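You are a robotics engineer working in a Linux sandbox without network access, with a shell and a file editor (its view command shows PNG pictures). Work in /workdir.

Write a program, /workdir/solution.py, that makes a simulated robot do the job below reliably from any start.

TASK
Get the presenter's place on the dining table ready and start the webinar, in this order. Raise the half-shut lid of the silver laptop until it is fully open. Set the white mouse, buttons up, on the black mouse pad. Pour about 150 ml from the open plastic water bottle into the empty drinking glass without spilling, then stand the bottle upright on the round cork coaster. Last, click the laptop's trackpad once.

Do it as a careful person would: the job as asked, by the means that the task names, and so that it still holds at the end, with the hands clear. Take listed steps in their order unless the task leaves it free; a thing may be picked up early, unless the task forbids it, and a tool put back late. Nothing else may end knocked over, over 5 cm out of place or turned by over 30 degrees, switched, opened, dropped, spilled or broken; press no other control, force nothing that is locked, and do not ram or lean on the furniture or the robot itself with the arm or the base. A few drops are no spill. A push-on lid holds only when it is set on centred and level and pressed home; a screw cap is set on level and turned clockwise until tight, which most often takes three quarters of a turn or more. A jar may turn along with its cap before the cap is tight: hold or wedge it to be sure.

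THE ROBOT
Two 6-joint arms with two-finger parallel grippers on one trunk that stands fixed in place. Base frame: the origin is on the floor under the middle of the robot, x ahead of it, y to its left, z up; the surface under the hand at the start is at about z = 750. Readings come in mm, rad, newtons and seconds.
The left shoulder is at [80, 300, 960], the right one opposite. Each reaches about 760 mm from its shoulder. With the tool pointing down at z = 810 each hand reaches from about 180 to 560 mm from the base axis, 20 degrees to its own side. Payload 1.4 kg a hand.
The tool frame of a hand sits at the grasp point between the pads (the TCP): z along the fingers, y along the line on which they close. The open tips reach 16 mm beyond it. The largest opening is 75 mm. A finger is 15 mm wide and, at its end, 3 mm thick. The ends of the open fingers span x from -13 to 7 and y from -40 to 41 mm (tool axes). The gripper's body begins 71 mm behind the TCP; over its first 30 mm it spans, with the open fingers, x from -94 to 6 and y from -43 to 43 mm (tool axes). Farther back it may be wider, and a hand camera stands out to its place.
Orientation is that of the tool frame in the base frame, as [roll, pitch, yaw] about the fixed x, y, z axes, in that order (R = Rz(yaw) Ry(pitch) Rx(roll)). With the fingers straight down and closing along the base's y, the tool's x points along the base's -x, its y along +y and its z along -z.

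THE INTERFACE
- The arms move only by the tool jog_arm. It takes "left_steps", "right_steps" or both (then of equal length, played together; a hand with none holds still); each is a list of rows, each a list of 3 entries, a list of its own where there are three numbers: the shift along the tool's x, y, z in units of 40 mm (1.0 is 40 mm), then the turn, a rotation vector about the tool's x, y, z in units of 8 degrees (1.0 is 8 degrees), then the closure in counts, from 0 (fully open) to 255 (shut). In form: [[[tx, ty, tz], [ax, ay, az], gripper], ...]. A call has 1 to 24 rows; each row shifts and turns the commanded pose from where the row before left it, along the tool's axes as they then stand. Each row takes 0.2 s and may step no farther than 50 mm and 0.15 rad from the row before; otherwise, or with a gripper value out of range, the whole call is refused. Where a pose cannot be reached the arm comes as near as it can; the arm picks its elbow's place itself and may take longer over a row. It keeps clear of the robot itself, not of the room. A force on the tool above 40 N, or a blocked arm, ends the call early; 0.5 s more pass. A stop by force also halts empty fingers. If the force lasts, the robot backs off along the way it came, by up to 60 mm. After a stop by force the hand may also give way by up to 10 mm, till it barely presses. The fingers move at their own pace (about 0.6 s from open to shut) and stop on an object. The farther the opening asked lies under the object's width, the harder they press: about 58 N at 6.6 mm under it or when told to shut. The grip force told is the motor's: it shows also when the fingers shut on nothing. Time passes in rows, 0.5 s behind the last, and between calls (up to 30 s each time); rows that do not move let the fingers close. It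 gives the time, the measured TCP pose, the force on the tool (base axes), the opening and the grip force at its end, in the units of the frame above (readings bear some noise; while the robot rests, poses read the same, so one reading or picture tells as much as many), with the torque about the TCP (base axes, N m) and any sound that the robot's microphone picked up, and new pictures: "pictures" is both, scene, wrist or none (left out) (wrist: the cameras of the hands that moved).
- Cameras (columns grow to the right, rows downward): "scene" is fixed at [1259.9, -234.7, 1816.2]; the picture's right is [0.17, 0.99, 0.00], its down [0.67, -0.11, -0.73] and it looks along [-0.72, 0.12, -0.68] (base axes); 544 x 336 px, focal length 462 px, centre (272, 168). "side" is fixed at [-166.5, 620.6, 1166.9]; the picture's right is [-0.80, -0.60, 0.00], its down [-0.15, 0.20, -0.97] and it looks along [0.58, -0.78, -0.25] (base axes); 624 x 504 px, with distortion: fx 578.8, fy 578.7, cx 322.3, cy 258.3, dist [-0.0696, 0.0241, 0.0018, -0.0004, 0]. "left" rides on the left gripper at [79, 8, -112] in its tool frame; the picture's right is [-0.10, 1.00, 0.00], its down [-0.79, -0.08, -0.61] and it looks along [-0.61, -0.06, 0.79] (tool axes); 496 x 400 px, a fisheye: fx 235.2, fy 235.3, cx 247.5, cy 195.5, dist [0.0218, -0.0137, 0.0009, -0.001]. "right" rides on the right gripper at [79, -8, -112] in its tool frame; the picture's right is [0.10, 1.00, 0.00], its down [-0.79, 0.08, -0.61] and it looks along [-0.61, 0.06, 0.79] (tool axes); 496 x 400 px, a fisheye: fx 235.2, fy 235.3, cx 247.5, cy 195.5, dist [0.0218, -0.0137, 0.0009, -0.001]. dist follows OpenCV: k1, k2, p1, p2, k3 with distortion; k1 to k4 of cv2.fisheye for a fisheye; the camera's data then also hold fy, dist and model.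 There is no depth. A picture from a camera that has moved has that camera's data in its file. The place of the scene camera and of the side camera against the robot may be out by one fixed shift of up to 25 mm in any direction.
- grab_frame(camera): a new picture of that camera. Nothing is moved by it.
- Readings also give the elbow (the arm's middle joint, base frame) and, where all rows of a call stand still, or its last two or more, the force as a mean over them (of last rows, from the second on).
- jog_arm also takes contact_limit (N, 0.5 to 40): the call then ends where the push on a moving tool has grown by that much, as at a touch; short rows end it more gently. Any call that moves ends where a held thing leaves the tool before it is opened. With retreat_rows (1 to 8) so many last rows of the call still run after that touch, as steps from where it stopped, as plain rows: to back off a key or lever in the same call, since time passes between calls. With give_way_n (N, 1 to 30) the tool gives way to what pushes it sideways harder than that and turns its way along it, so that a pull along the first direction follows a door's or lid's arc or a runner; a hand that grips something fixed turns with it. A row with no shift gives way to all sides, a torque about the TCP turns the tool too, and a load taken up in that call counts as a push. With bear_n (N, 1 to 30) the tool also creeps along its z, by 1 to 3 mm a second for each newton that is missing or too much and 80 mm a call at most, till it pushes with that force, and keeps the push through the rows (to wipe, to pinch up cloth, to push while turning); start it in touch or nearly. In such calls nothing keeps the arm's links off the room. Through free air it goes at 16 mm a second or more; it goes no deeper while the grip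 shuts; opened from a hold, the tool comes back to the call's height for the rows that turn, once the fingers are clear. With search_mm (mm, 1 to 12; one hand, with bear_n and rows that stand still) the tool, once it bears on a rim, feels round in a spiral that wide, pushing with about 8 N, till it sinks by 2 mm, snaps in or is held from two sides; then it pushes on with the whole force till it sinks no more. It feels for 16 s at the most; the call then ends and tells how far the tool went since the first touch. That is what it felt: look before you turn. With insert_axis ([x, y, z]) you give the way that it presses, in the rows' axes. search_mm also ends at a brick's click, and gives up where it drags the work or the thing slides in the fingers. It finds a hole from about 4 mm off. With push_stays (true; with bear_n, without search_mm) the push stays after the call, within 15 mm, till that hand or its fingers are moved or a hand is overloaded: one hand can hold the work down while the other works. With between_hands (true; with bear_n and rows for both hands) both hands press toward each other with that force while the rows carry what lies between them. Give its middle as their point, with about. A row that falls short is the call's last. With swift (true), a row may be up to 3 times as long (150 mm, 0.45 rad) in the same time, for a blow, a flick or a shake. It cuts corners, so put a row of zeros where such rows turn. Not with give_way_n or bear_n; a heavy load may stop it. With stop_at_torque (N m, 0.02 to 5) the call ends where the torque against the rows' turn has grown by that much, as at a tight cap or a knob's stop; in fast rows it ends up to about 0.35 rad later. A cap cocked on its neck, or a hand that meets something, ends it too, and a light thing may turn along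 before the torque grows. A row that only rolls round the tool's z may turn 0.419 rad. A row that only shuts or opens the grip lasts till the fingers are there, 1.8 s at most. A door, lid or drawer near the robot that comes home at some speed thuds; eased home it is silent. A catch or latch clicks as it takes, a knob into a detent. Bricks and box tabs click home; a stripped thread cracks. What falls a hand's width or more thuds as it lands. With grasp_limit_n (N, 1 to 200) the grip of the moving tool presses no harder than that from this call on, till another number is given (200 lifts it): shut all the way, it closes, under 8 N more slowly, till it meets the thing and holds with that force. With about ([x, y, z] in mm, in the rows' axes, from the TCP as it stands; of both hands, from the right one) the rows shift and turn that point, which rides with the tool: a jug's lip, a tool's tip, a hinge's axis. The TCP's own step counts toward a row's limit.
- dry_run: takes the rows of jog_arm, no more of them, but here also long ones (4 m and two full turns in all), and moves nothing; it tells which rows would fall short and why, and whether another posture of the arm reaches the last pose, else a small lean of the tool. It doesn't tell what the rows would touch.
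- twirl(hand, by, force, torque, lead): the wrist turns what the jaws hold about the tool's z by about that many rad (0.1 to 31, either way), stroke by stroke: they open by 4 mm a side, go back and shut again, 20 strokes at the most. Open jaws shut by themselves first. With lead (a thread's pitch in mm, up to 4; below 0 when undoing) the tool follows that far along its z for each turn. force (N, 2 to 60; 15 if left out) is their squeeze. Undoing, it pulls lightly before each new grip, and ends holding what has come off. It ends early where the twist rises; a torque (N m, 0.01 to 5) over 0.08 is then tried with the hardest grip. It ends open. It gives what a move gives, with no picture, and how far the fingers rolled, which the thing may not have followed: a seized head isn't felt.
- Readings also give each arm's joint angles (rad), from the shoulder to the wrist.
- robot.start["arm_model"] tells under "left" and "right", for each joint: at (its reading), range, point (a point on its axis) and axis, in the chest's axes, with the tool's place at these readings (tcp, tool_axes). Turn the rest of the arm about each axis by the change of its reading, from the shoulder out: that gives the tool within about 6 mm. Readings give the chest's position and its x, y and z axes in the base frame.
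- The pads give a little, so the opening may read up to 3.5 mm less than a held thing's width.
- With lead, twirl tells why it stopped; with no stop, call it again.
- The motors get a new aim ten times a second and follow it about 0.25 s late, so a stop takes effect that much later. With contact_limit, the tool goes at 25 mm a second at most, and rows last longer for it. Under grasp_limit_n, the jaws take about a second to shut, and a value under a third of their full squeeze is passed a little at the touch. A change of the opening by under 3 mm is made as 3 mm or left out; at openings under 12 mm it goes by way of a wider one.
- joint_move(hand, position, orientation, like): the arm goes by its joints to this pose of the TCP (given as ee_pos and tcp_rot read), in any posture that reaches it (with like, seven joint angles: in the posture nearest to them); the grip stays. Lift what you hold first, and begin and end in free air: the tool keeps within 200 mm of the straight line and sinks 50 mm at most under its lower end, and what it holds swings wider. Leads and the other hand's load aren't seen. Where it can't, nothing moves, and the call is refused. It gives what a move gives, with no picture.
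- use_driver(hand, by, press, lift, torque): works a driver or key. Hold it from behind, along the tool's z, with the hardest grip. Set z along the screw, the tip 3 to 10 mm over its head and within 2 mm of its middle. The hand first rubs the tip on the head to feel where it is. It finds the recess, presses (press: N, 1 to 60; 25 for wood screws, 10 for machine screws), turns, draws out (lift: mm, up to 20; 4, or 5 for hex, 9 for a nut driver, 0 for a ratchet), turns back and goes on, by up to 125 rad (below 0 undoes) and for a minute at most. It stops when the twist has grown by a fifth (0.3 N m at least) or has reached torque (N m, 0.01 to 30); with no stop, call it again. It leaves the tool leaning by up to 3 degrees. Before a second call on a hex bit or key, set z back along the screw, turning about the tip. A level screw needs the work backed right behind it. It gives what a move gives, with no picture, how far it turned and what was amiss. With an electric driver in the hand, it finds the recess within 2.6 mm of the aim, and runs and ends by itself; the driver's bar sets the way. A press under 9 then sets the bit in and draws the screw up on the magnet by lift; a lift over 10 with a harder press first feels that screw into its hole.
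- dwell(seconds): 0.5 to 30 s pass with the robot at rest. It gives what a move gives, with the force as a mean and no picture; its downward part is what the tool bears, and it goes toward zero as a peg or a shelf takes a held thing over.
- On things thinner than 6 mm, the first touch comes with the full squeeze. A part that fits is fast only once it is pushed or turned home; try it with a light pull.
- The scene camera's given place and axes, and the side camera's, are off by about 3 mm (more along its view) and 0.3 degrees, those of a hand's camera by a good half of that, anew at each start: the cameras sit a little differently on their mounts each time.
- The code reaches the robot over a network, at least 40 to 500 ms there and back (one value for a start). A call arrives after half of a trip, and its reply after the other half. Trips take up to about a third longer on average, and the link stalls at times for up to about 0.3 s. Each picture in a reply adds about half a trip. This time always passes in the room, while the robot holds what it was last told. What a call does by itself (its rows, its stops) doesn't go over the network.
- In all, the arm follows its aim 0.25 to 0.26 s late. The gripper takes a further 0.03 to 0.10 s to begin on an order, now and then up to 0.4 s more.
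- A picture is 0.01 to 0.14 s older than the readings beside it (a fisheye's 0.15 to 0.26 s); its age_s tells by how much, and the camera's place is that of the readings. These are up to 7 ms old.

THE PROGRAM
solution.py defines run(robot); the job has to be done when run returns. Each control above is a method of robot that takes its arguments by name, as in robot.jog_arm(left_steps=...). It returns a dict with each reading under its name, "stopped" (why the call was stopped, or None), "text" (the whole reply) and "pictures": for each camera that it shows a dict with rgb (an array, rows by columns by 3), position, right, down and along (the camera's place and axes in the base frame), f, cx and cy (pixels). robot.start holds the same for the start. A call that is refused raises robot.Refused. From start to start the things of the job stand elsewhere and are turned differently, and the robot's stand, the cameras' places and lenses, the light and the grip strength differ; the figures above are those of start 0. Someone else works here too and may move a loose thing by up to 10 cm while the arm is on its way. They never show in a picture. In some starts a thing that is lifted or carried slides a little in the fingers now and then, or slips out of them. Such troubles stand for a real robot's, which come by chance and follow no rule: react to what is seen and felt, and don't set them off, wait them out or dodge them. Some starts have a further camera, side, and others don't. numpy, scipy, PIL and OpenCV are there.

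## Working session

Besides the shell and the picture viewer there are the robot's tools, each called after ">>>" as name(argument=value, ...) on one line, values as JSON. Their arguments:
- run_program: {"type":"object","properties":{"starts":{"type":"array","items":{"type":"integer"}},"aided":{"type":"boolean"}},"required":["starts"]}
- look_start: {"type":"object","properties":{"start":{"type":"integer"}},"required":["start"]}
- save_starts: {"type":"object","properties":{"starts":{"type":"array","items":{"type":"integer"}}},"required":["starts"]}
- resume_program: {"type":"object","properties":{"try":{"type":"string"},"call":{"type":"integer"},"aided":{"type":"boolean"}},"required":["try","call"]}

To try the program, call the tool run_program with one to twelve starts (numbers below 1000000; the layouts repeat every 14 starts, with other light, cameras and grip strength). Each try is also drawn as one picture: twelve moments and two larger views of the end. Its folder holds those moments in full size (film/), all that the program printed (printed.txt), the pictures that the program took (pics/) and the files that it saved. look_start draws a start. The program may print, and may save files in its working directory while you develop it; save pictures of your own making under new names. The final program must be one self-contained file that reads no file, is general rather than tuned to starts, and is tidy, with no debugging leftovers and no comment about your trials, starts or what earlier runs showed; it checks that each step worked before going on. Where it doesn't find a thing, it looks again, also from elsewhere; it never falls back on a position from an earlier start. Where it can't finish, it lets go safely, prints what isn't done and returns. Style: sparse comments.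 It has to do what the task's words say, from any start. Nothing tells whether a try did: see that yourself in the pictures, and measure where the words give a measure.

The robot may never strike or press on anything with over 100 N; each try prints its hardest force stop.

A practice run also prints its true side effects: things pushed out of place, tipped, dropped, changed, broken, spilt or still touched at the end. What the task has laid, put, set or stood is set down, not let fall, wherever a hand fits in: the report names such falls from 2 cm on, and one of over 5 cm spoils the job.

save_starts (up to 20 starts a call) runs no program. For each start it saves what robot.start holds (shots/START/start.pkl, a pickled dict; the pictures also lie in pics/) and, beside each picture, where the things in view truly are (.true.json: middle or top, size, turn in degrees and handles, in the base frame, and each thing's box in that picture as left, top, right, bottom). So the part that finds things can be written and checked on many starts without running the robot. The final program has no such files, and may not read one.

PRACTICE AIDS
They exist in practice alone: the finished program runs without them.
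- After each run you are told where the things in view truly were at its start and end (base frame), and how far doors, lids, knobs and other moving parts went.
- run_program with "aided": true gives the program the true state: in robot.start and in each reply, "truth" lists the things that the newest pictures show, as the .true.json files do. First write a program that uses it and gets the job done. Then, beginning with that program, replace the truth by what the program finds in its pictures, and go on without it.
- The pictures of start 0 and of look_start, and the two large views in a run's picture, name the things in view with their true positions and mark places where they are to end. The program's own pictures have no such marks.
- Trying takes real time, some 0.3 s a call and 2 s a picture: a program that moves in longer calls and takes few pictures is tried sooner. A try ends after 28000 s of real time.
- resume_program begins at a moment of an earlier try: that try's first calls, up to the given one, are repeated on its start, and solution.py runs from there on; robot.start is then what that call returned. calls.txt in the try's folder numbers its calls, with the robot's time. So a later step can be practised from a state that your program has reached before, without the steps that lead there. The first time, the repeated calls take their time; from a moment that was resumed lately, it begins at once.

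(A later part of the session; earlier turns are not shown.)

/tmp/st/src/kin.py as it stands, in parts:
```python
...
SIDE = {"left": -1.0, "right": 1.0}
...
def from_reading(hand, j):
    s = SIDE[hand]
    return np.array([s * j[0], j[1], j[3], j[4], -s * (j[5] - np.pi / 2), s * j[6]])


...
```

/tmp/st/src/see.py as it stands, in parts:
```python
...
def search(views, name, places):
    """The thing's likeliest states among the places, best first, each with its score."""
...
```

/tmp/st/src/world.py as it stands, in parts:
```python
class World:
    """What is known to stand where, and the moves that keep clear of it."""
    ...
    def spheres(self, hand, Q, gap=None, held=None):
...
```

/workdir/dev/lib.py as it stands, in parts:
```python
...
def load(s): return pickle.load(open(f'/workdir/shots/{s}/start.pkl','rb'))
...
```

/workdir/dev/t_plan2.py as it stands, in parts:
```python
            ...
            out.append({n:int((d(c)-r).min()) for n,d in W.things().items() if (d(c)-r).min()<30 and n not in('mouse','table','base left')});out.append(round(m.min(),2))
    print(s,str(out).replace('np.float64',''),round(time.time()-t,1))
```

```bash
cd /workdir; cat dev/logwrap.py; ls runs | tail -12; cat runs/020_start46/calls.txt | sed -n 240,275p | cut -c1-260
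```

```text
import pickle as _pickle, traceback as _tb, time as _time
np.set_printoptions(precision=1,suppress=True,linewidth=200)
_NAMES={'glass':'drinking glass','bottle':'water bottle','coaster':'cork coaster','pad':'mouse pad','mouse':'computer mouse','laptop':'laptop lid'}
class _Log:
    def __init__(self, robot):
        self._r=robot; self.start=robot.start; self.Refused=robot.Refused; self.notes=[]; self.T={}; self.trace=[]
        self.log=[('start',None,self.start)]
    def __getattr__(self,name):
        f=getattr(self._r,name)
        def call(**k):
            r=f(**k); self.log.append((name,k,r))
            self.T.update({t['name']:t for t in r.get('truth') or []})
            if r.get('heard'): self.say('HEARD',r['heard'])
            if r.get('stopped'): self.say('STOP',r['stopped'][:100])
            return r
        return call
    def say(self,*a): self.trace.append(f'{len(self.log)-1} '+' '.join(str(x) for x in a))
    def errs(self,at):
        out=[]
        for n,s in at.items():
            t=self.T.get(_NAMES[n])
            if t is None: out.append(f'{n[:3]} {s[:2].round()}');continue
            d=s[:2]-np.array(t['pivot' if n=='laptop' else 'centre'][:2])
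            out.append(f'{n[:3]} {d[0]:.0f},{d[1]:.0f}'+(f' {np.degrees(s[3]):.1f}/{t["now"]}' if n=='laptop' else ''))
        return '; '.join(out)
_L=None
def _wrap(cls,name,show):
    f=getattr(cls,name)
    def g(self,*a,**k):
        t0=_time.process_time()
        try: r=f(self,*a,**k)
        except Exception as e:
            _L.say(name,'!!',type(e).__name__,str(e)[:80],show(self,a,None) if name=='check' else '');raise
        _L.say(name,show(self,a,r),f'[{_time.process_time()-t0:.0f}s]');return r
    setattr(cls,name,g)
_fmt=lambda x:str([np.round(y,2).tolist() if not isinstance(y,str) else y for y in x if not (isinstance(y,np.ndarray) and y.ndim>1)])
_wrap(Watch,'check',lambda s,a,r:f'{a} '+_L.errs(s.at))
_wrap(Watch,'survey',lambda s,a,r:f'{s.lost} '+_L.errs(s.at))
_wrap(Watch,'seek',lambda s,a,r:f'{a} '+_L.errs(s.at))
_wrap(Job,'choose',lambda s,a,r:a[0].__name__+_fmt(r))
_wrap(Job,'plan_bottle',lambda s,a,r:_fmt(r))
_wrap(Job,'reach',lambda s,a,r:f'{a[:2]} err {s.rig.pose(a[0])[0]-a[2]()[0][-1]}')
_wrap(Job,'take',lambda s,a,r:f'{a[:2]} gap {s.width} weigh {s.rig.weigh(a[0]):.2f} z {s.rig.pose(a[0])[0][2]:.0f} {_L.T.get(_NAMES[a[1]],{}).get("foot_top_z")}')
_wrap(Job,'carry',lambda s,a,r:f'err {s.rig.pose(s.hand)[0]-a[0]}')
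_wrap(Job,'set_down',lambda s,a,r:f'{a[0]}')
def _grip(s,a,r):
    p,R=s.rig.pose(s.hand);foot,axis=bottle_grip(*s.grip);t=_L.T.get('water bottle')
    return f'{np.degrees(s.grip[0]):.1f} {np.array(s.grip[1:])} tilt {np.degrees(np.arccos((R@axis)[2])):.1f} load {s.rig.load[s.hand]:.2f}'+(f' true {t["tilt"]} err {p+R@(foot+106.5*axis)-t["centre"]}' if t else '')
_wrap(Job,'sight_grip',_grip)
_wrap(Job,'plan_pour',lambda s,a,r:f'{np.degrees(r[:2])} cost {r[2][0][0]:.1f} eye {(lambda p,R:p+R@CAMERA_AT)(*fk(other_hand(s.hand),r[2][0][1]))-s.at["glass"]}')
def _gauge(s,a,r):
    v=a[0];_L.notes.append(('gauge',len(_L.log)-1,v.pos,v.R,s.glass,s.before.pos,s.before.R))
    return f'{r} wet {s.wet} t {_L.log[-2][2].get("time_s")} tilt {_L.T.get("water bottle",{}).get("tilt")}'
_wrap(Gauge,'update',_gauge)
for _n in ('open_lid','move_mouse','pour','stand_bottle','click','put_aside'): _wrap(Job,_n,lambda s,a,r:f'END t={s.rig.read["time_s"]}')
def _try(f):
    def g(self):
        try: f(self)
        except (Trouble,Again): raise
        except Exception: print(_tb.format_exc()[-1200:]);raise
    return g
Job.work,Job.finish=_try(Job.work),_try(Job.finish)
_run=run
def run(robot):
    global _L
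    L=_L=_Log(robot)
    try: _run(L)
    except Exception: print(_tb.format_exc()[-900:])
    finally:
        _pickle.dump(L.log,open('log.pkl','wb')); _pickle.dump(L.notes,open('notes.pkl','wb')); open('trace.txt','w').write('\n'.join(L.trace)+'\n')
018_start28
019_start1
019_start3
019_start9
020_start43
020_start44
020_start46
020_start48
020_start49
020_start51
020_start54
020_start55
240 352.4 s jog_arm
241 352.8 s grab_frame
242 353.4 s grab_frame
243 354.1 s grab_frame
244 354.8 s grab_frame
245 360.3 s jog_arm
246 360.7 s grab_frame
247 361.2 s grab_frame
248 362.0 s grab_frame
249 362.6 s grab_frame
250 365.5 s jog_arm
251 365.9 s grab_frame
252 366.4 s grab_frame
253 367.2 s grab_frame
254 367.8 s grab_frame
255 370.5 s jog_arm
256 371.6 s jog_arm
257 372.7 s jog_arm
258 373.8 s jog_arm
259 377.6 s jog_arm
260 378.9 s jog_arm
261 380.2 s jog_arm
262 385.3 s jog_arm
263 387.6 s jog_arm
264 390.7 s jog_arm
265 391.1 s grab_frame
266 391.6 s grab_frame
267 392.4 s grab_frame
268 393.0 s grab_frame
269 395.8 s jog_arm
270 401.0 s jog_arm
271 402.5 s jog_arm
272 405.7 s jog_arm
273 409.8 s jog_arm
274 410.1 s grab_frame
275 416.2 s jog_arm
```

```bash
cd /workdir; grep -v "^Trying" /tmp/stress1.txt | grep -E '!!|\*' | cut -c1-200; grep -c . /tmp/stress1.txt; cat src/shapes.py
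```

```text
2 {'glass': array([ 69., -39.])} l l r0 [105. -45.] eye[ 42. 207. 142.] cost 1 sc 18 l calls 102 checks 28 t 188 cpu 9 53 34 33 10* 48 33 20 34 33 20 17 53 52
2 {'glass': array([  5., -65.])} l l l0 [225.  45.] eye[ -57. -199.  138.] cost 7 sc 20 l calls 99 checks 25 t 183 cpu 9 53 34 33 10* 48 33 20 28 28 20 31 53 52
6 {'glass': array([34., 39.])} l r !! too many attempts to set the mouse on its pad calls 31 checks 8 t 50 cpu 181 53 52 53
6 {'glass': array([65., 33.])} l r !! too many attempts to set the mouse on its pad calls 31 checks 8 t 50 cpu 111 53 52 53
13 {'mouse': array([56., 18.])} l l r0 [105. -45.] eye[ 27. 237. 155.] cost 2 sc 19 l calls 96 checks 25 t 173 cpu 6 53 53 35 22* 35 33 20 28 28 20 18 53 53
62
BOTTLE_Z = np.array([0, 6, 110, 125, 143, 188, 213.0])
BOTTLE_R = np.array([26, 31.5, 32, 31, 29, 12.5, 12.5])
BOTTLE_TOP, LIP_R = 213.0, 11.0
GLASS_TOP, GLASS_R, GLASS_FOOT_R, GLASS_FLOOR = 110.0, 35.0, 30.5, 9.0
COASTER_R, COASTER_TOP = 50.0, 6.0
PAD_HALF, PAD_TOP = np.array([128.0, 90.0]), 4.0
MOUSE_SIZE = np.array([102.0, 58.0, 27.0])
LAPTOP_WIDTH, LAPTOP_DEPTH, LAPTOP_TOP, HINGE_Z = 352.0, 238.0, 16.0, 13.0
LID_OPEN, TRACKPAD_AT = np.radians(105), 186.0
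FORK_GAP, FORK_PLAY, MOUSE_GRIP_Z = 44.0, 0.1, 17.0
CAMERA_AT = np.array([79.0, 0.0, -112.0])
LEVELS = np.arange(GLASS_FLOOR, GLASS_TOP - 8, 0.5)


def inner_radius(z):
    return np.interp(z, [0, GLASS_TOP], [GLASS_FOOT_R, GLASS_R]) - 1.8


def millilitres(level):
    return np.pi * inner_radius((level + GLASS_FLOOR) / 2) ** 2 * (level - GLASS_FLOOR) / 1000


class Laptop:
    """Placed by the middle of its hinge; along runs with the hinge, front points to the user."""

    def __init__(self, x, y, yaw, angle):
        self.state = np.array([x, y, yaw, angle])
        self.hinge, self.angle = np.array([x, y, TABLE + HINGE_Z]), angle
        self.along, self.front = rot(2, yaw).T[:2]

    def lid_axes(self, angle=None):
        """Columns: with the hinge, up the lid, out of its back."""
        return rot(2, self.state[2]) @ rot(0, self.angle if angle is None else angle)

    def front_corners(self):
        return [self.hinge + end * LAPTOP_WIDTH / 2 * self.along + LAPTOP_DEPTH * self.front for end in (-1, 1)]

    def base(self):
        half = np.array([LAPTOP_WIDTH, LAPTOP_DEPTH + 4, LAPTOP_TOP]) / 2
        return box(self.hinge + (half[1] - 4) * self.front + (half[2] - HINGE_Z) * UP, self.lid_axes(0), half)

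    def lid(self, angle=None):
        axes = self.lid_axes(angle)
        return box(self.hinge + axes @ [0, LAPTOP_DEPTH / 2 - 5, 6], axes, [LAPTOP_WIDTH / 2, LAPTOP_DEPTH / 2 + 5, 4])


def cylinder(centre, radius, top, bottom=0.0):
    def distance(p):
        a = np.hypot(p[..., 0] - centre[0], p[..., 1] - centre[1]) - radius
        b = np.maximum(p[..., 2] - top, bottom - p[..., 2])
        return np.hypot(np.maximum(a, 0), np.maximum(b, 0)) + np.minimum(np.maximum(a, b), 0)
    return distance


def box(centre, axes, half):
    def distance(p):
        d = np.abs((p - centre) @ axes) - half
        return np.linalg.norm(np.maximum(d, 0), axis=-1) + np.minimum(d.max(-1), 0)
    return distance


def balls(centres, radii):
    def distance(p):
        square = (p ** 2).sum(-1)[..., None] - 2 * p @ centres.T + (centres ** 2).sum(-1)
        return (np.sqrt(np.maximum(square, 0)) - radii).min(-1)
    return distance


def hand_balls(hand, gap):
    """Spheres (x, y, z, radius) that cover a gripper and its camera, in tool axes."""
    finger = [(3, 2, 12, 4), (-2, 3, -2, 8), (-4, 5, -20, 11), (-22, 4, -24, 9), (-6, 10, -40, 13), (-32, 7, -42, 12),
              (-7, 14, -58, 13), (-33, 12, -60, 14), (-60, 10, -62, 13), (-84, 8, -66, 13)]
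    parts = [(x, s * (gap / 2 + y), z, r) for x, y, z, r in finger for s in (-1, 1)]
    parts += [(x, y, -80, 17) for x in (-9, -44, -79) for y in (-32, 0, 32)]
    parts += [(-44, 0, z, 33) for z in (-112, -142, -172)]
    parts += [(x, -8 * SIDE[hand], -125, 9) for x in (0, 22, 44)] + [(82, -8 * SIDE[hand], -119, 24)]
    return np.array(parts, float)


def bottle_grip(pitch, height, depth):
    """The bottle's foot and axis in tool axes, for fingers that dip by pitch, hold it at height and reach depth past its axis."""
    axis = tool_axes(0, pitch).T @ UP
    return np.array([0, 0, -depth]) - height * axis, axis


def bottle_balls(grip):
    foot, axis = bottle_grip(*grip)
    side = unit(np.cross(axis, [0, 1, 0]))
    ring = [foot + 10 * axis + 22 * (np.cos(a) * side + np.sin(a) * np.cross(axis, side)) for a in np.arange(8) * np.pi / 4]
    stack = [(32, 32), (58, 33), (84, 33), (110, 33), (136, 32), (160, 26), (180, 18), (194, 17), (204, 14)]
    return np.array([np.r_[p, 10] for p in ring] + [np.r_[foot + h * axis, r] for h, r in stack])
```

```bash
cd /workdir; sed -n '/^2[2-9][0-9] /p;/^3[0-9][0-9] /p' runs/020_start46/trace.txt | cut -c1-220 | tail -50; cat runs/020_start46/printed.txt | tail -20
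```

```text
220 update 42.0 wet True t 320.1 tilt 87 [0s]
222 update 47.5 wet True t 322.2 tilt 88 [0s]
224 update 52.5 wet True t 324.1 tilt 88 [0s]
226 update 54.5 wet True t 325.9 tilt 88 [0s]
228 update 55.5 wet True t 327.8 tilt 88 [0s]
230 update 59.0 wet True t 329.7 tilt 88 [0s]
232 pour END t=337.9 [16s]
238 check ('coaster',) lap -2,-1 105.9/107.1; gla -3,-1; coa -1,-0; pad 1,-2; mou -2,-2 [1s]
239 sight_grip 21.0 [105.8  13.2] tilt 3.1 load 0.24 true 1 err [-1.8 -1.2  0.1] [0s]
244 check () lap -2,-1 105.9/107.1; gla -3,-1; coa -1,-0; pad 1,-2; mou -2,-2 [1s]
249 check () lap -2,-1 105.9/107.1; gla -3,-1; coa -1,-0; pad 1,-2; mou -2,-2 [1s]
250 carry err [-6.  11.1  6.9] [5s]
254 check () lap -2,-1 105.9/107.1; gla -3,-1; coa -1,-0; pad 1,-2; mou -2,-2 [1s]
254 sight_grip 18.7 [107.9  14.7] tilt 1.9 load 0.24 true 2 err [-4.5 -0.3 -0.3] [1s]
264 set_down [ 347.8 -312.2  756. ] [0s]
268 check !! Again the bottle is out of sight ('bottle',) lap -2,-1 105.9/107.1; gla -3,-1; coa -1,-0; pad 1,-2; mou -2,-2; bot -5,-36
268 stand_bottle !! Again the bottle is out of sight 
280 seek ('bottle',) lap -2,-1 105.9/107.1; gla -3,-1; coa -1,-0; pad 1,-2; mou -2,-2; bot -1,-0 [1s]
284 check ('bottle', 'coaster') lap -2,-1 105.9/107.1; gla -3,-1; coa -0,0; pad 1,-2; mou -2,-2; bot -0,-0 [1s]
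284 plan_bottle ['right', [0.31, 105.0, 14.0], 1.13, 2] [0s]
290 check () lap -2,-1 105.9/107.1; gla -3,-1; coa -0,0; pad 1,-2; mou -2,-2; bot -0,-0 [1s]
295 check ('bottle',) lap -2,-1 105.9/107.1; gla -3,-1; coa -0,0; pad 1,-2; mou -2,-2; bot -1,-1 [1s]
304 check ('bottle',) lap -2,-1 105.9/107.1; gla -3,-1; coa -0,0; pad 1,-2; mou -2,-2; bot -4,-1 [1s]
309 reach ('right', 'bottle') err [ 0.7 -0.5 -0.7] [3s]
311 take ('right', 'bottle') gap 61.5 weigh 0.33 z 878 [784.0, 998.0] [0s]
315 check ('coaster',) lap -2,-1 105.9/107.1; gla -3,-1; coa -2,-1; pad 1,-2; mou -2,-2 [1s]
316 sight_grip 17.4 [96.5 12.2] tilt 0.6 load 0.33 true 1 err [-3.5  0.3  1.1] [0s]
317 carry err [1.5 2.  2.2] [0s]
321 check () lap -2,-1 105.9/107.1; gla -3,-1; coa -2,-1; pad 1,-2; mou -2,-2 [1s]
321 sight_grip 18.0 [94.5  9. ] tilt 1.6 load 0.33 true 1 err [-3.5  3.2  2.1] [1s]
331 set_down [ 348.2 -312.6  756. ] [0s]
335 check ('bottle',) lap -2,-1 105.9/107.1; gla -3,-1; coa -2,-2; pad 1,-2; mou -2,-2; bot -2,1 [1s]
335 stand_bottle END t=489.7 [9s]
344 check ('laptop',) lap -2,-0 105.8/107.1; gla -3,-1; coa -2,-2; pad 1,-2; mou -2,-2; bot -2,1 [1s]
344 choose rank_presses['left', [699.51, 204.65, 766.0]] [1s]
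351 check ('laptop',) lap -2,-1 105.7/107.1; gla -3,-1; coa -2,-2; pad 1,-2; mou -2,-2; bot -2,1 [1s]
362 check ('laptop',) lap -2,0 106.0/107.1; gla -3,-1; coa -2,-2; pad 1,-2; mou -2,-2; bot -2,1 [1s]
370 reach !! Refused row 1 steps farther than a row can; nothing moved 
370 click !! Refused row 1 steps farther than a row can; nothing moved 
    ~~~~~~~~~~^^^^^^^^^^^^^^^^^^^^^^^^^^^^^^^^^^^^^^
  File "solution.py", line 1295, in glide
    stopped = self.rig.glide(hand, path, speed, **options)
  File "solution.py", line 602, in glide
    if self.jog(hand, zip(*fk(hand, np.clip(Q, Q_LO, Q_HI))), rest if k == calls - 1 else 0, **options):
       ~~~~~~~~^^^^^^^^^^^^^^^^^^^^^^^^^^^^^^^^^^^^^^^^^^^^^^^^^^^^^^^^^^^^^^^^^^^^^^^^^^^^^^^^^^^^^^^^
  File "solution.py", line 552, in jog
    self.read = self.robot.jog_arm(**{hand + "_steps": rows}, **options)
                ~~~~~~~~~~~~~~~~~~^^^^^^^^^^^^^^^^^^^^^^^^^^^^^^^^^^^^^^
  File "solution.py", line 1706, in call
    r=f(**k); self.log.append((name,k,r))
           ~~~~~~~~~~~~^^
Refused: row 1 steps farther than a row can; nothing moved

Stopped: row 1 steps farther than a row can; nothing moved
Not done: click the trackpad
```

```bash
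cd /workdir; cat > dev/dump.py <<'E'
import pickle,sys,numpy as np
np.set_printoptions(precision=1,suppress=True,linewidth=200)
L=pickle.load(open(f'runs/{sys.argv[1]}/log.pkl','rb'))
a,b=int(sys.argv[2]),int(sys.argv[3])
for i in range(a,min(b+1,len(L))):
    n,k,r=L[i]
    if n=='grab_frame': continue
    hs=[h for h in('left','right') if k and (h+'_steps' in k or k.get('hand')==h)]
    first=r['text'].split('\n')[0][:230] if len(sys.argv)>4 else ''
    print(i,n,hs,len(k.get(hs[0]+'_steps',[])) if hs else '',f"t{r['time_s']}",'L',r['left_ee_pos'],r['left_contact_force'],'R',r['right_ee_pos'],r['right_contact_force'],r['stopped'] or '',first)
E
python3 dev/dump.py 020_start46 225 275 1
```

```text
225 jog_arm ['left'] 2 t325.9 L [416.9, -75.5, 881.3] [0.4, -1.2, -1.7] R [320.2, -247.6, 892.1] [0.0, 0.1, 1.4]  time_s: 325.9
227 jog_arm ['left'] 2 t327.8 L [415.4, -73.9, 878.3] [1.0, -2.4, -0.6] R [320.2, -247.6, 892.1] [0.5, 1.2, 0.1]  time_s: 327.8
229 jog_arm ['left'] 2 t329.7 L [415.6, -73.5, 878.4] [1.4, -2.3, -1.9] R [320.2, -247.6, 892.1] [-0.2, 1.0, 0.1]  time_s: 329.7
231 jog_arm ['left'] 9 t333.0 L [405.3, -93.8, 855.3] [3.9, -6.4, -3.4] R [320.2, -247.5, 892.1] [-0.5, 0.3, 1.0]  time_s: 333.0
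232 jog_arm ['left'] 20 t337.9 L [401.6, -112.9, 888.3] [0.8, 0.3, -0.6] R [320.0, -247.4, 892.0] [-1.0, 0.8, 0.6]  time_s: 337.9
233 jog_arm ['right'] 3 t339.4 L [401.6, -112.8, 888.2] [-0.3, 1.2, 0.5] R [320.0, -247.4, 892.0] [-1.0, 0.6, 0.4]  time_s: 339.4
234 jog_arm ['right'] 12 t342.6 L [401.7, -112.6, 888.0] [-0.4, -0.9, 0.4] R [260.2, -318.7, 1045.0] [1.3, -0.7, -0.9]  time_s: 342.6
240 jog_arm ['left'] 9 t352.4 L [325.4, -101.9, 876.5] [3.3, -1.0, -3.1] R [260.3, -318.5, 1045.4] [0.2, -0.9, -0.1]  time_s: 352.4
245 jog_arm ['left'] 18 t360.3 L [320.5, -274.7, 881.9] [-2.1, 6.1, -1.0] R [260.3, -318.5, 1045.7] [-0.9, -0.4, -1.1]  time_s: 360.3
250 jog_arm ['left'] 8 t365.5 L [361.5, -306.6, 883.8] [-4.1, 9.7, -2.3] R [260.3, -318.5, 1045.8] [0.5, 0.0, -1.3]  time_s: 365.5
255 jog_arm ['left'] 2 t370.5 L [360.2, -307.5, 882.7] [-2.3, 7.4, -1.9] R [260.4, -318.5, 1046.0] [1.1, -1.4, -0.6]  time_s: 370.5
256 jog_arm ['left'] 2 t371.6 L [360.1, -307.8, 881.8] [-2.4, 6.9, -2.3] R [260.4, -318.5, 1046.0] [-0.1, -1.0, -0.8]  time_s: 371.6
257 jog_arm ['left'] 2 t372.7 L [360.0, -307.8, 881.8] [-1.4, 5.8, -1.0] R [260.4, -318.5, 1046.1] [0.9, -0.9, -1.1]  time_s: 372.7
258 jog_arm ['left'] 2 t373.8 L [359.9, -307.9, 881.8] [-1.4, 6.4, -1.0] R [260.4, -318.5, 1046.1] [0.1, 0.4, -0.5]  time_s: 373.8
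259 jog_arm ['left'] 15 t377.6 L [362.2, -310.5, 858.7] [-1.3, 4.5, -0.2] R [260.4, -318.4, 1046.2] [1.0, -0.8, -0.9]  time_s: 377.6
260 jog_arm ['left'] 2 t378.9 L [364.5, -312.3, 856.7] [-0.9, 3.3, 0.0] R [260.4, -318.4, 1046.2] [0.9, -0.9, -0.1]  time_s: 378.9
261 jog_arm ['left'] 2 t380.2 L [365.9, -312.5, 855.5] [-2.5, 6.5, 1.6] R [260.5, -318.3, 1046.3] [0.9, 0.5, -1.0]  time_s: 380.2
262 jog_arm ['left'] 21 t385.3 L [372.0, -291.8, 856.8] [2.1, -7.2, -3.7] R [260.5, -318.3, 1046.4] [-0.8, -0.7, -0.3]  time_s: 385.3
263 jog_arm ['left'] 3 t387.6 L [370.9, -292.2, 855.8] [0.2, -0.4, -0.1] R [260.5, -318.3, 1046.4] [0.1, 0.0, -0.3]  time_s: 387.6
264 jog_arm ['left'] 11 t390.7 L [332.1, -227.0, 900.2] [2.1, -3.7, -1.2] R [260.5, -318.3, 1046.5] [0.6, 0.0, -1.0]  time_s: 390.7
269 jog_arm ['left'] 3 t395.8 L [331.8, -227.0, 900.3] [2.6, -3.5, -1.7] R [260.5, -318.3, 1046.6] [0.6, -1.1, -0.9]  time_s: 395.8
270 jog_arm ['left'] 21 t401.0 L [370.7, 346.5, 1102.2] [2.1, -0.5, 1.1] R [260.5, -318.2, 1046.7] [1.3, -1.8, -0.5]  time_s: 401.0
271 jog_arm ['right'] 3 t402.5 L [370.7, 346.6, 1102.2] [1.3, -1.2, 0.7] R [260.5, -318.3, 1046.7] [0.0, -1.5, 0.3]  time_s: 402.5
272 jog_arm ['left'] 15 t405.7 L [436.0, 193.0, 1114.0] [-4.8, 1.1, -3.5] R [260.5, -318.3, 1046.7] [-0.3, 0.4, -0.8]  time_s: 405.7
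273 jog_arm ['left'] 16 t409.8 L [350.0, -42.6, 1016.2] [1.1, 0.0, 2.2] R [260.5, -318.3, 1046.8] [0.3, 0.3, 0.0]  time_s: 409.8
275 jog_arm ['left'] 24 t416.2 L [354.0, 432.7, 1125.4] [2.6, 0.8, 3.2] R [260.5, -318.3, 1046.9] [0.1, 0.6, -0.4]  time_s: 416.2
```

```bash
cd /workdir; cat > dev/short.py <<'E'
import pickle,sys,glob,re
for d in sys.argv[1:]:
    L=pickle.load(open(f'{d}/log.pkl','rb'))
    for i,(n,k,r) in enumerate(L):
        for line in r['text'].split('\n'):
            if re.search('out of reach|falls? short|as far as',line): print(d[5:],i,line[:260])
E
python3 dev/short.py runs/020_* runs/019_* runs/018_* | cut -c1-300 | head -60; python3 - <<'E'
import pickle
L=pickle.load(open('/workdir/runs/020_start46/log.pkl','rb'))
r=L[250][2]; print(list(r)); print('\n'.join(l[:300] for l in r['text'].split('\n') if 'head pan' not in l and not l.startswith('truth'))[:2500])
E
```

```text
020_start46 250 left hand out of reach, approached as far as the arm can: row 5 (row 5: the arm would meet the other arm; short by 5.0 mm and 0.017 rad)
020_start46 255 left hand out of reach, approached as far as the arm can: row 1 (row 1: the arm would meet the other arm; short by 9.0 mm and 0.017 rad)
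020_start46 256 left hand out of reach, approached as far as the arm can: row 1 (row 1: the arm would meet the other arm; short by 7.0 mm and 0.017 rad)
020_start46 257 left hand out of reach, approached as far as the arm can: row 1 (row 1: the arm would meet the other arm; short by 8.0 mm and 0.017 rad)
020_start46 258 left hand out of reach, approached as far as the arm can: row 1 (row 1: the arm would meet the other arm; short by 6.0 mm and 0.017 rad)
020_start46 272 left hand out of reach, approached as far as the arm can: row 11 (row 11: joint 4 at its end (1 is at the shoulder); short by 18.0 mm and 0.035 rad)
020_start46 347 left hand out of reach, approached as far as the arm can: row 1 (row 1: the arm can't take that pose from this posture; short by 21.0 mm and 0.035 rad)
020_start46 367 left hand out of reach, approached as far as the arm can: row 17 (row 17: the arm would meet the robot's body; short by 5.0 mm and 0.0 rad)
020_start46 368 left hand out of reach, approached as far as the arm can: row 1 (row 1: the arm would meet the robot's body; short by 6.0 mm and 0.0 rad)
020_start46 369 left hand out of reach, approached as far as the arm can: row 1 (row 1: the arm would meet the robot's body; short by 5.0 mm and 0.017 rad)
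020_start46 370 left hand out of reach, approached as far as the arm can: row 1 (row 1: the arm would meet the robot's body; short by 8.0 mm and 0.017 rad)
['stopped', 'text', 'time_s', 'left_ee_pos', 'left_tcp_rot', 'left_contact_force', 'left_wrist_torque', 'left_finger_gap', 'left_grasp_force', 'left_joint angles', 'left_elbow', 'left hand out of reach, approached as far as the arm can', 'right_ee_pos', 'right_tcp_rot', 'right_contact_force', 'right_wrist_torque', 'right_finger_gap', 'right_grasp_force', 'right_joint angles', 'right_elbow', "left joints allow a turn about the tool's z of", 'chest position', 'chest axes', 'truth', 'pictures']
time_s: 365.5
left_ee_pos: [361.5, -306.6, 883.8]
left_tcp_rot: [3.051, 1.185, 2.194]
left_contact_force: [-4.1, 9.7, -2.3]
left_wrist_torque: [-0.08, -0.05, -0.06]
left_finger_gap: 60.9
left_grasp_force: 35.0
left_joint angles: [1.178, 0.995, 0.0, 1.175, -0.195, 1.873, 0.089]
left_elbow: [153.0, 77.0, 1104.0]
left hand out of reach, approached as far as the arm can: row 5 (row 5: the arm would meet the other arm; short by 5.0 mm and 0.017 rad)
right_ee_pos: [260.3, -318.5, 1045.8]
right_tcp_rot: [3.124, 0.37, 3.034]
right_contact_force: [0.5, 0.0, -1.3]
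right_wrist_torque: [0.01, -0.06, 0.02]
right_finger_gap: 75.0
right_grasp_force: 0.1
right_joint angles: [-0.106, -0.4, 0.0, 1.878, 1.295, 1.553, 0.002]
right_elbow: [-22.1, -290.9, 1203.1]
left joints allow a turn about the tool's z of: [0.0, -1.92]
chest position: [-0.1, 0.0, 960.1]
chest axes: [[1.0, 0.0, 0.0], [0.0, 1.0, 0.0], [0.0, 0.0, 1.0]]
```

View /workdir/runs/020_start46/film.png

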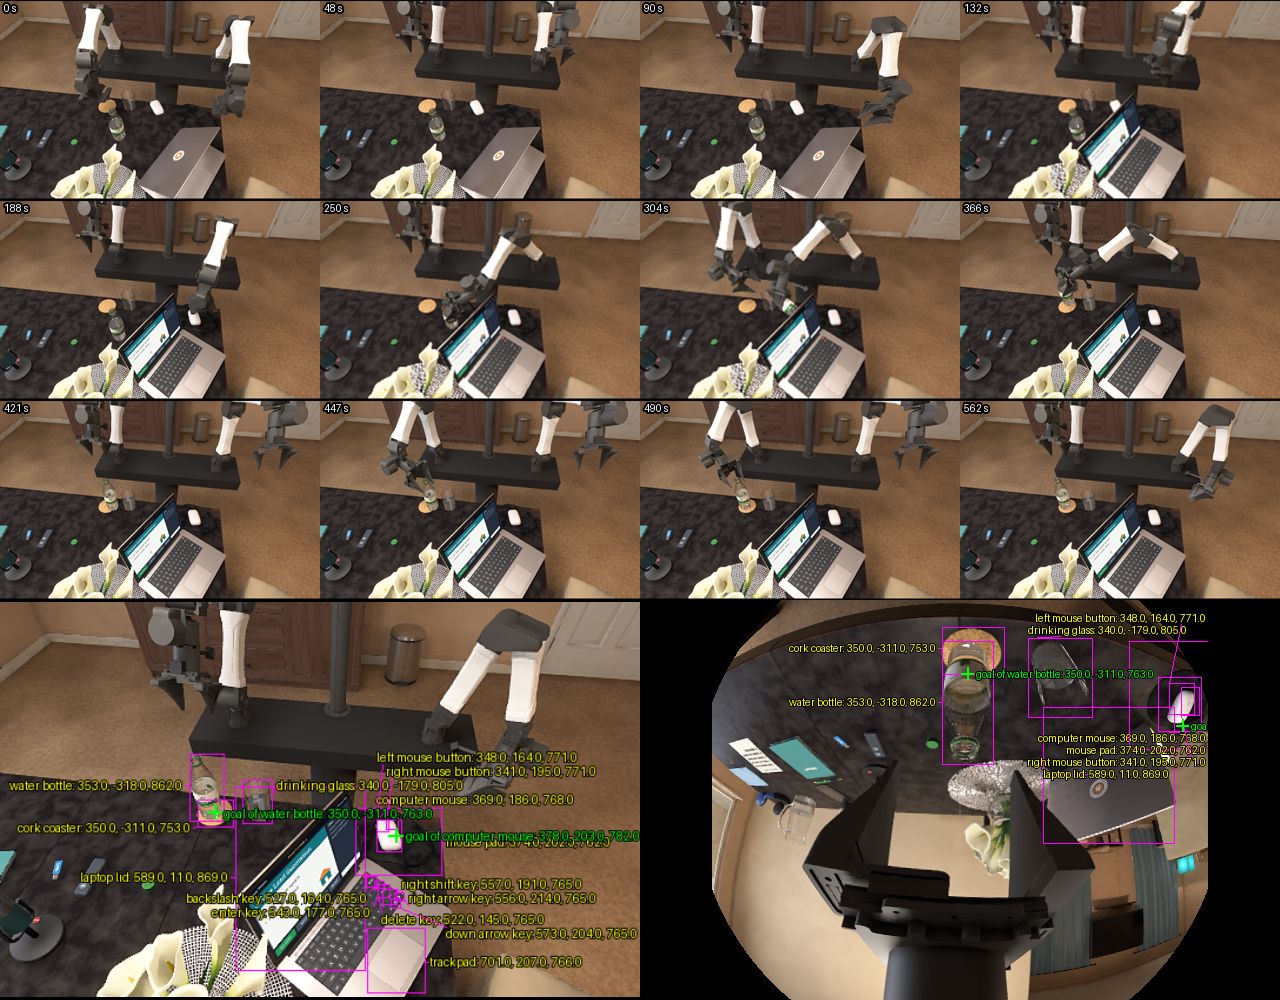

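```bash
cd /workdir; export OMP_NUM_THREADS=1 OPENBLAS_NUM_THREADS=1; cat dev/all.sh; ls dev; cat > /tmp/arms.py <<'E'
import pickle,sys,glob,re,numpy as np
exec(''.join(open(f'/workdir/src/{n}.py').read()+'\n' for n in open('/workdir/src/ORDER').read().split()))
np.set_printoptions(precision=0,suppress=True,linewidth=200)
W=World.__new__(World); W.held={h:np.zeros((0,4)) for h in SIDE}
for d in sorted(glob.glob('/workdir/runs/0[12]*')):
    try: L=pickle.load(open(f'{d}/log.pkl','rb'))
    except Exception: continue
    best=(1e9,)
    for i,(n,k,r) in enumerate(L):
        if 'left_joint angles' not in r: continue
        c={h:W.spheres(h,from_reading(h,r[h+'_joint angles'])[None],r[h+'_finger_gap']) for h in SIDE}
        D=np.linalg.norm(c['left'][0][0][:,None]-c['right'][0][0][None],axis=-1)-c['left'][1][:,None]-c['right'][1]
        a=np.unravel_index(D.argmin(),D.shape)
        m='meet the other' in r['text']
        if m: print('   MEET',d[-14:],i,D.min().round(),a)
        elif D.min()<best[0]: best=(D.min().round(),i,a)
    print(d[-14:],best)
E
python3 /tmp/arms.py | sed 's/np.int64//g;s/np.float64//g' | awk '/MEET/ || 1' | tail -70
```

```text
#!/bin/bash
cd /workdir; export OMP_NUM_THREADS=1 OPENBLAS_NUM_THREADS=1
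(python3 dev/ideal.py 0 1 2 3 4 5 6 > /tmp/o1 2>&1 &  python3 dev/ideal.py 7 8 9 10 11 12 13 > /tmp/o2 2>&1; wait); cat /tmp/o1 /tmp/o2 | grep -v resisted | cut -c1-200 | uniq -c
a1.py
a10.py
a11.py
a12.py
a13.py
a14.py
a15.py
a16.py
a17.py
a18.py
a19.py
a2.py
a20.py
a21.py
a22.py
a23.py
a24.py
a25.py
a26.py
a3.py
a4.py
a5.py
a6.py
a7.py
a8.py
a9.py
all.sh
am.py
ba0.py
build.sh
dump.py
fit0.py
gauge.py
grip.py
grip2.py
ideal.py
lay.py
lib.py
logwrap.py
m1.py
m2.py
mask.py
mkcache.py
mont.py
ov.py
replay.py
scr.py
see0.py
short.py
show.py
slides.py
stress.py
summ.py
t_cal.py
t_kin.py
t_plan.py
t_plan2.py
t_see.py
t_van.py
top.py
v1.py
wheel.py
world_old.py
uns/010_start0 ((159.0), 62, ((43), (0)))
uns/010_start9 ((207.0), 62, ((7), (17)))
uns/011_start0 ((257.0), 7, ((20), (4)))
uns/012_start1 ((241.0), 61, ((6), (23)))
ns/013_start28 ((50.0), 227, ((8), (36)))
ns/013_start31 ((56.0), 254, ((8), (36)))
ns/013_start38 ((87.0), 257, ((27), (19)))
ns/014_start28 ((441.0), 5, ((3), (21)))
ns/015_start28 ((437.0), 43, ((3), (21)))
ns/016_start28 ((428.0), 57, ((3), (21)))
ns/017_start28 ((432.0), 189, ((3), (21)))
ns/018_start28 ((432.0), 89, ((3), (21)))
uns/019_start1 ((206.0), 71, ((7), (27)))
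uns/019_start3 ((243.0), 54, ((34), (17)))
uns/019_start9 ((259.0), 7, ((20), (4)))
ns/020_start43 ((46.0), 209, ((8), (27)))
ns/020_start44 ((64.0), 308, ((34), (9)))
   MEET ns/020_start46 250 16.0 ((7), (11))
   MEET ns/020_start46 255 15.0 ((7), (11))
   MEET ns/020_start46 256 16.0 ((7), (11))
   MEET ns/020_start46 257 16.0 ((7), (11))
   MEET ns/020_start46 258 15.0 ((7), (11))
ns/020_start46 ((20.0), 259, ((7), (9)))
ns/020_start48 ((90.0), 77, ((7), (17)))
ns/020_start49 ((98.0), 224, ((27), (7)))
ns/020_start51 ((76.0), 241, ((9), (26)))
ns/020_start54 ((33.0), 122, ((8), (7)))
ns/020_start55 ((78.0), 217, ((9), (34)))
```

```bash
cd /workdir; awk '$1>=105 && $1<=190' runs/020_start43/trace.txt | cut -c1-220; cat runs/020_start43/printed.txt | tail; python3 dev/dump.py 020_start43 112 160
```

```text
106 check ('mouse',) lap -7,-2 105.7/107.1; bot -8,-0; gla -7,-1; coa -5,-0; pad -6,0; mou -4,-1 [1s]
106 move_mouse END t=145.6 [6s]
113 check ('glass', 'bottle') lap -7,-2 105.7/107.1; bot -7,-0; gla -7,-1; coa -5,-0; pad -6,0; mou -4,-1 [1s]
113 plan_bottle ['right', [0.14, 105.0, 5.0], 0.46, 0] [0s]
119 check () lap -7,-2 105.7/107.1; bot -7,-0; gla -7,-1; coa -5,-0; pad -6,0; mou -4,-1 [1s]
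124 check ('bottle',) lap -7,-2 105.7/107.1; bot -7,3; gla -7,-1; coa -5,-0; pad -6,0; mou -4,-1 [1s]
131 check ('bottle',) lap -7,-2 105.7/107.1; bot -6,4; gla -7,-1; coa -5,-0; pad -6,0; mou -4,-1 [1s]
133 reach ('right', 'bottle') err [-0.5  0.5  0.8] [3s]
135 STOP stopped in row 7 (right hand): the arm was blocked; the commanded pose is now the measured one
135 take !! Again stopped in row 7 (right hand): the arm was blocked; the commanded pose is now th 
135 pour !! Again stopped in row 7 (right hand): the arm was blocked; the commanded pose is now th 
140 check ('glass',) lap -7,-2 105.7/107.1; gla -6,-2; coa -5,-0; pad -6,0; mou -4,-1 [1s]
141 sight_grip 10.3 [110.3   8.5] tilt 1.2 load 0.40 true 2 err [-8.4 -0.6 -9.2] [0s]
141 plan_pour [ 75. -60.] cost 2.6 eye [-50.1 221.  153. ] [2s]
146 check !! Again the glass has moved () lap -7,-2 105.7/107.1; gla 46,133; coa -5,-0; pad -6,0; mou -4,-1
146 carry !! Again the glass has moved 
146 pour !! Again the glass has moved 
151 check ('glass',) lap -7,-2 105.7/107.1; gla 45,134; coa -5,-0; pad -6,0; mou -4,-1 [1s]
152 sight_grip 11.1 [109.6   9.1] tilt 0.6 load 0.40 true 2 err [-8.6  0.8 -4.3] [0s]
152 plan_pour [ 90. -60.] cost 13.3 eye [-242.1  162.5  120.6] [1s]
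153 carry err [ 0.4  2.7 -8.6] [0s]
158 check !! Again the glass is out of sight ('glass',) lap -7,-2 105.7/107.1; gla 45,134; coa -5,-0; pad -6,0; mou -4,-1
158 pour !! Again the glass is out of sight 
165 seek ('glass',) lap -7,-2 105.7/107.1; gla 36,24; coa -5,-0; pad -6,0; mou -4,-1 [1s]
169 check ('glass',) lap -7,-2 105.7/107.1; gla 37,29; coa -5,-0; pad -6,0; mou -4,-1 [1s]
170 sight_grip 9.2 [110.3   6.7] tilt 1.8 load 0.40 true 2 err [-5.8 -1.4 -6.4] [0s]
170 plan_pour [ 90. -75.] cost 2.8 eye [-36.8 199.9 151.8] [1s]
171 carry err [ -0.4   4.  -11.2] [0s]
176 check !! Again the glass has moved () lap -7,-2 105.7/107.1; gla -5,1; coa -5,-0; pad -6,0; mou -4,-1
176 pour !! Again the glass has moved 
182 check ('glass',) lap -7,-2 105.7/107.1; gla -5,-1; coa -5,-0; pad -6,0; mou -4,-1 [1s]
183 sight_grip 9.5 [110.2   6.6] tilt 0.4 load 0.40 true 1 err [-5.6 -1.9 -5.2] [0s]
183 plan_pour [ 90. -75.] cost 1.8 eye [-69.  197.1 143.9] [2s]
184 carry err [ 0.8  2.5 -8.9] [0s]
189 check () lap -7,-2 105.7/107.1; gla -5,-1; coa -5,-0; pad -6,0; mou -4,-1 [1s]
Trying anew to pour the water: stopped in row 7 (right hand): the arm was blocked; the commanded pose is now the measured one
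Trying anew to pour the water: the glass has moved
Trying anew to pour the water: the glass is out of sight
Trying anew to pour the water: the glass has moved
All done, with about 145 ml in the glass.
114 jog_arm ['right'] 3 t158.3 L [267.6, 320.1, 1052.6] [0.6, -0.2, 0.3] R [263.3, -316.7, 1061.7] [1.4, 1.0, 2.1]  
115 jog_arm ['right'] 14 t161.9 L [267.6, 320.1, 1052.6] [-0.1, -0.3, 0.7] R [623.5, -125.6, 967.8] [-2.2, -1.3, 0.3]  
120 jog_arm ['right'] 6 t165.7 L [267.5, 320.3, 1052.5] [0.7, 0.3, -0.2] R [664.7, -8.6, 870.9] [-1.9, -1.6, 1.8]  
125 jog_arm ['right'] 2 t168.7 L [267.5, 320.3, 1052.5] [1.0, -0.1, 1.0] R [665.3, -2.1, 873.2] [-3.7, -2.3, 2.1]  
126 jog_arm ['right'] 2 t169.8 L [267.5, 320.3, 1052.5] [0.4, -0.7, 1.2] R [664.6, -1.3, 872.0] [-3.6, -2.5, 1.7]  
127 jog_arm ['right'] 4 t171.2 L [267.5, 320.3, 1052.5] [0.7, -0.2, 0.1] R [695.2, 13.8, 870.8] [-9.2, -5.2, 2.9]  
132 jog_arm ['right'] 2 t174.3 L [267.4, 320.3, 1052.4] [1.1, -0.1, 0.8] R [695.7, 14.5, 867.6] [-6.3, -2.4, 2.2]  
133 jog_arm ['right'] 8 t176.8 L [266.5, 320.3, 1052.3] [-0.3, 0.3, 0.3] R [740.5, 36.1, 862.8] [-7.2, -3.8, 1.3]  
134 jog_arm ['right'] 3 t178.7 L [266.5, 320.3, 1052.3] [-0.4, -1.0, 0.1] R [741.4, 35.1, 862.2] [-4.5, -2.7, 2.1]  
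135 jog_arm ['right'] 7 t181.2 L [266.6, 320.4, 1052.3] [0.2, -0.4, 0.2] R [737.4, 32.4, 863.2] [-1.5, -0.9, -0.5] stopped in row 7 (right hand): the arm was blocked; the commanded pose is now the measured one 
136 jog_arm ['left'] 3 t182.5 L [266.6, 320.3, 1052.3] [-0.1, -0.1, -0.7] R [737.4, 32.5, 863.2] [0.7, -0.1, 0.0]  
142 jog_arm ['right'] 11 t190.1 L [266.6, 320.4, 1052.3] [-1.3, -0.2, 0.0] R [676.9, -20.1, 864.5] [7.5, 3.2, -7.2]  
147 jog_arm ['left'] 3 t193.1 L [266.6, 320.4, 1052.3] [0.0, -0.4, 0.0] R [676.8, -20.1, 864.2] [3.4, 0.8, -5.7]  
153 jog_arm ['right'] 11 t199.0 L [266.6, 320.4, 1052.3] [-0.7, -0.6, 0.4] R [676.0, -112.4, 886.5] [5.9, 1.8, -6.5]  
154 jog_arm ['left'] 19 t203.8 L [482.0, 26.1, 838.3] [-2.8, 2.9, 1.4] R [675.9, -112.7, 886.6] [4.8, 2.1, -7.2]  
159 jog_arm ['left'] 3 t207.0 L [482.1, 26.0, 838.4] [-1.1, 1.8, 1.6] R [675.9, -112.9, 886.7] [4.5, 2.1, -6.8]  
160 jog_arm ['left'] 24 t212.7 L [266.8, 319.7, 1050.7] [1.2, -1.3, -0.7] R [675.8, -113.1, 887.0] [4.4, 0.8, -6.9]  
```

```bash
cd /workdir; python3 - <<'E'
import pickle
L=pickle.load(open('/workdir/runs/020_start43/log.pkl','rb'))
last=None
for i,(n,k,r) in enumerate(L):
    for t in r.get('truth') or []:
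        if t['name']=='drinking glass' and (t['centre'],t.get('tilt'))!=last:
            last=(t['centre'],t.get('tilt')); print(i,n,t)
E
ls runs/020_start43/pics | sed -n 1,200p | tr '\n' ' ' | cut -c1-2500
```

```text
0 start {'name': 'drinking glass', 'centre': [614.0, -158.0, 805.0], 'size': [72.0, 70.0, 110.0], 'yaw': 171.0, 'tilt': 0, 'foot_top_z': [750.0, 860.0]}
171 jog_arm {'name': 'drinking glass', 'centre': [603.0, -166.0, 805.0], 'size': [72.0, 70.0, 110.0], 'yaw': 156.0, 'tilt': 0, 'foot_top_z': [750.0, 860.0]}
000_left.json 000_left.png 000_right.json 000_right.png 000_scene.json 000_scene.png 000_side.json 000_side.png 004_left.json 004_left.png 007_left.json 007_left.png 009_left.json 009_left.png 012_left.json 012_left.png 014_left.json 014_left.png 017_left.json 017_left.png 021_right.json 021_right.png 024_right.json 024_right.png 026_right.json 026_right.png 029_right.json 029_right.png 031_right.json 031_right.png 034_right.json 034_right.png 035_scene.json 035_scene.png 036_side.json 036_side.png 040_scene.json 040_scene.png 041_right.json 041_right.png 042_left.json 042_left.png 043_side.json 043_side.png 047_scene.json 047_scene.png 048_right.json 048_right.png 049_left.json 049_left.png 050_side.json 050_side.png 053_scene.json 053_scene.png 054_right.json 054_right.png 055_left.json 055_left.png 056_side.json 056_side.png 063_scene.json 063_scene.png 064_right.json 064_right.png 065_left.json 065_left.png 066_side.json 066_side.png 071_scene.json 071_scene.png 072_right.json 072_right.png 073_left.json 073_left.png 074_side.json 074_side.png 079_scene.json 079_scene.png 080_right.json 080_right.png 081_left.json 081_left.png 082_side.json 082_side.png 086_scene.json 086_scene.png 087_right.json 087_right.png 088_left.json 088_left.png 089_side.json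 089_side.png 096_scene.json 096_scene.png 097_right.json 097_right.png 098_left.json 098_left.png 099_side.json 099_side.png 109_scene.json 109_scene.png 110_right.json 110_right.png 111_left.json 111_left.png 112_side.json 112_side.png 120_scene.json 120_scene.png 121_right.json 121_right.png 122_left.json 122_left.png 123_side.json 123_side.png 128_scene.json 128_scene.png 129_right.json 129_right.png 130_left.json 130_left.png 131_side.json 131_side.png 134_scene.json 134_scene.png 135_right.json 135_right.png 136_left.json 136_left.png 137_side.json 137_side.png 139_scene.json 139_scene.png 140_right.json 140_right.png 141_left.json 141_left.png 142_side.json 142_side.png 146_scene.json 146_scene.png 147_right.json 147_right.png 148_left.json 148_left.png 149_side.json 149_side.png 156_scene.json 156_scene.png 157_right.json 157_right.png 158_left.json 158_left.png 159_side.json 159_side.png 160_right.json 160_right.png 162_scene.json 162_scene.png 163_right.json 163_right.png 164_left.json 164_left.png 165_side.json 165_side.png 167_scene.json 167_scene.png 168_right.json 168_right.png 169_left.json 169_left.png 170_side.json 170_side.png 171_right.json 171_right.png 175_scene.json 175_scene.png 176_r
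```

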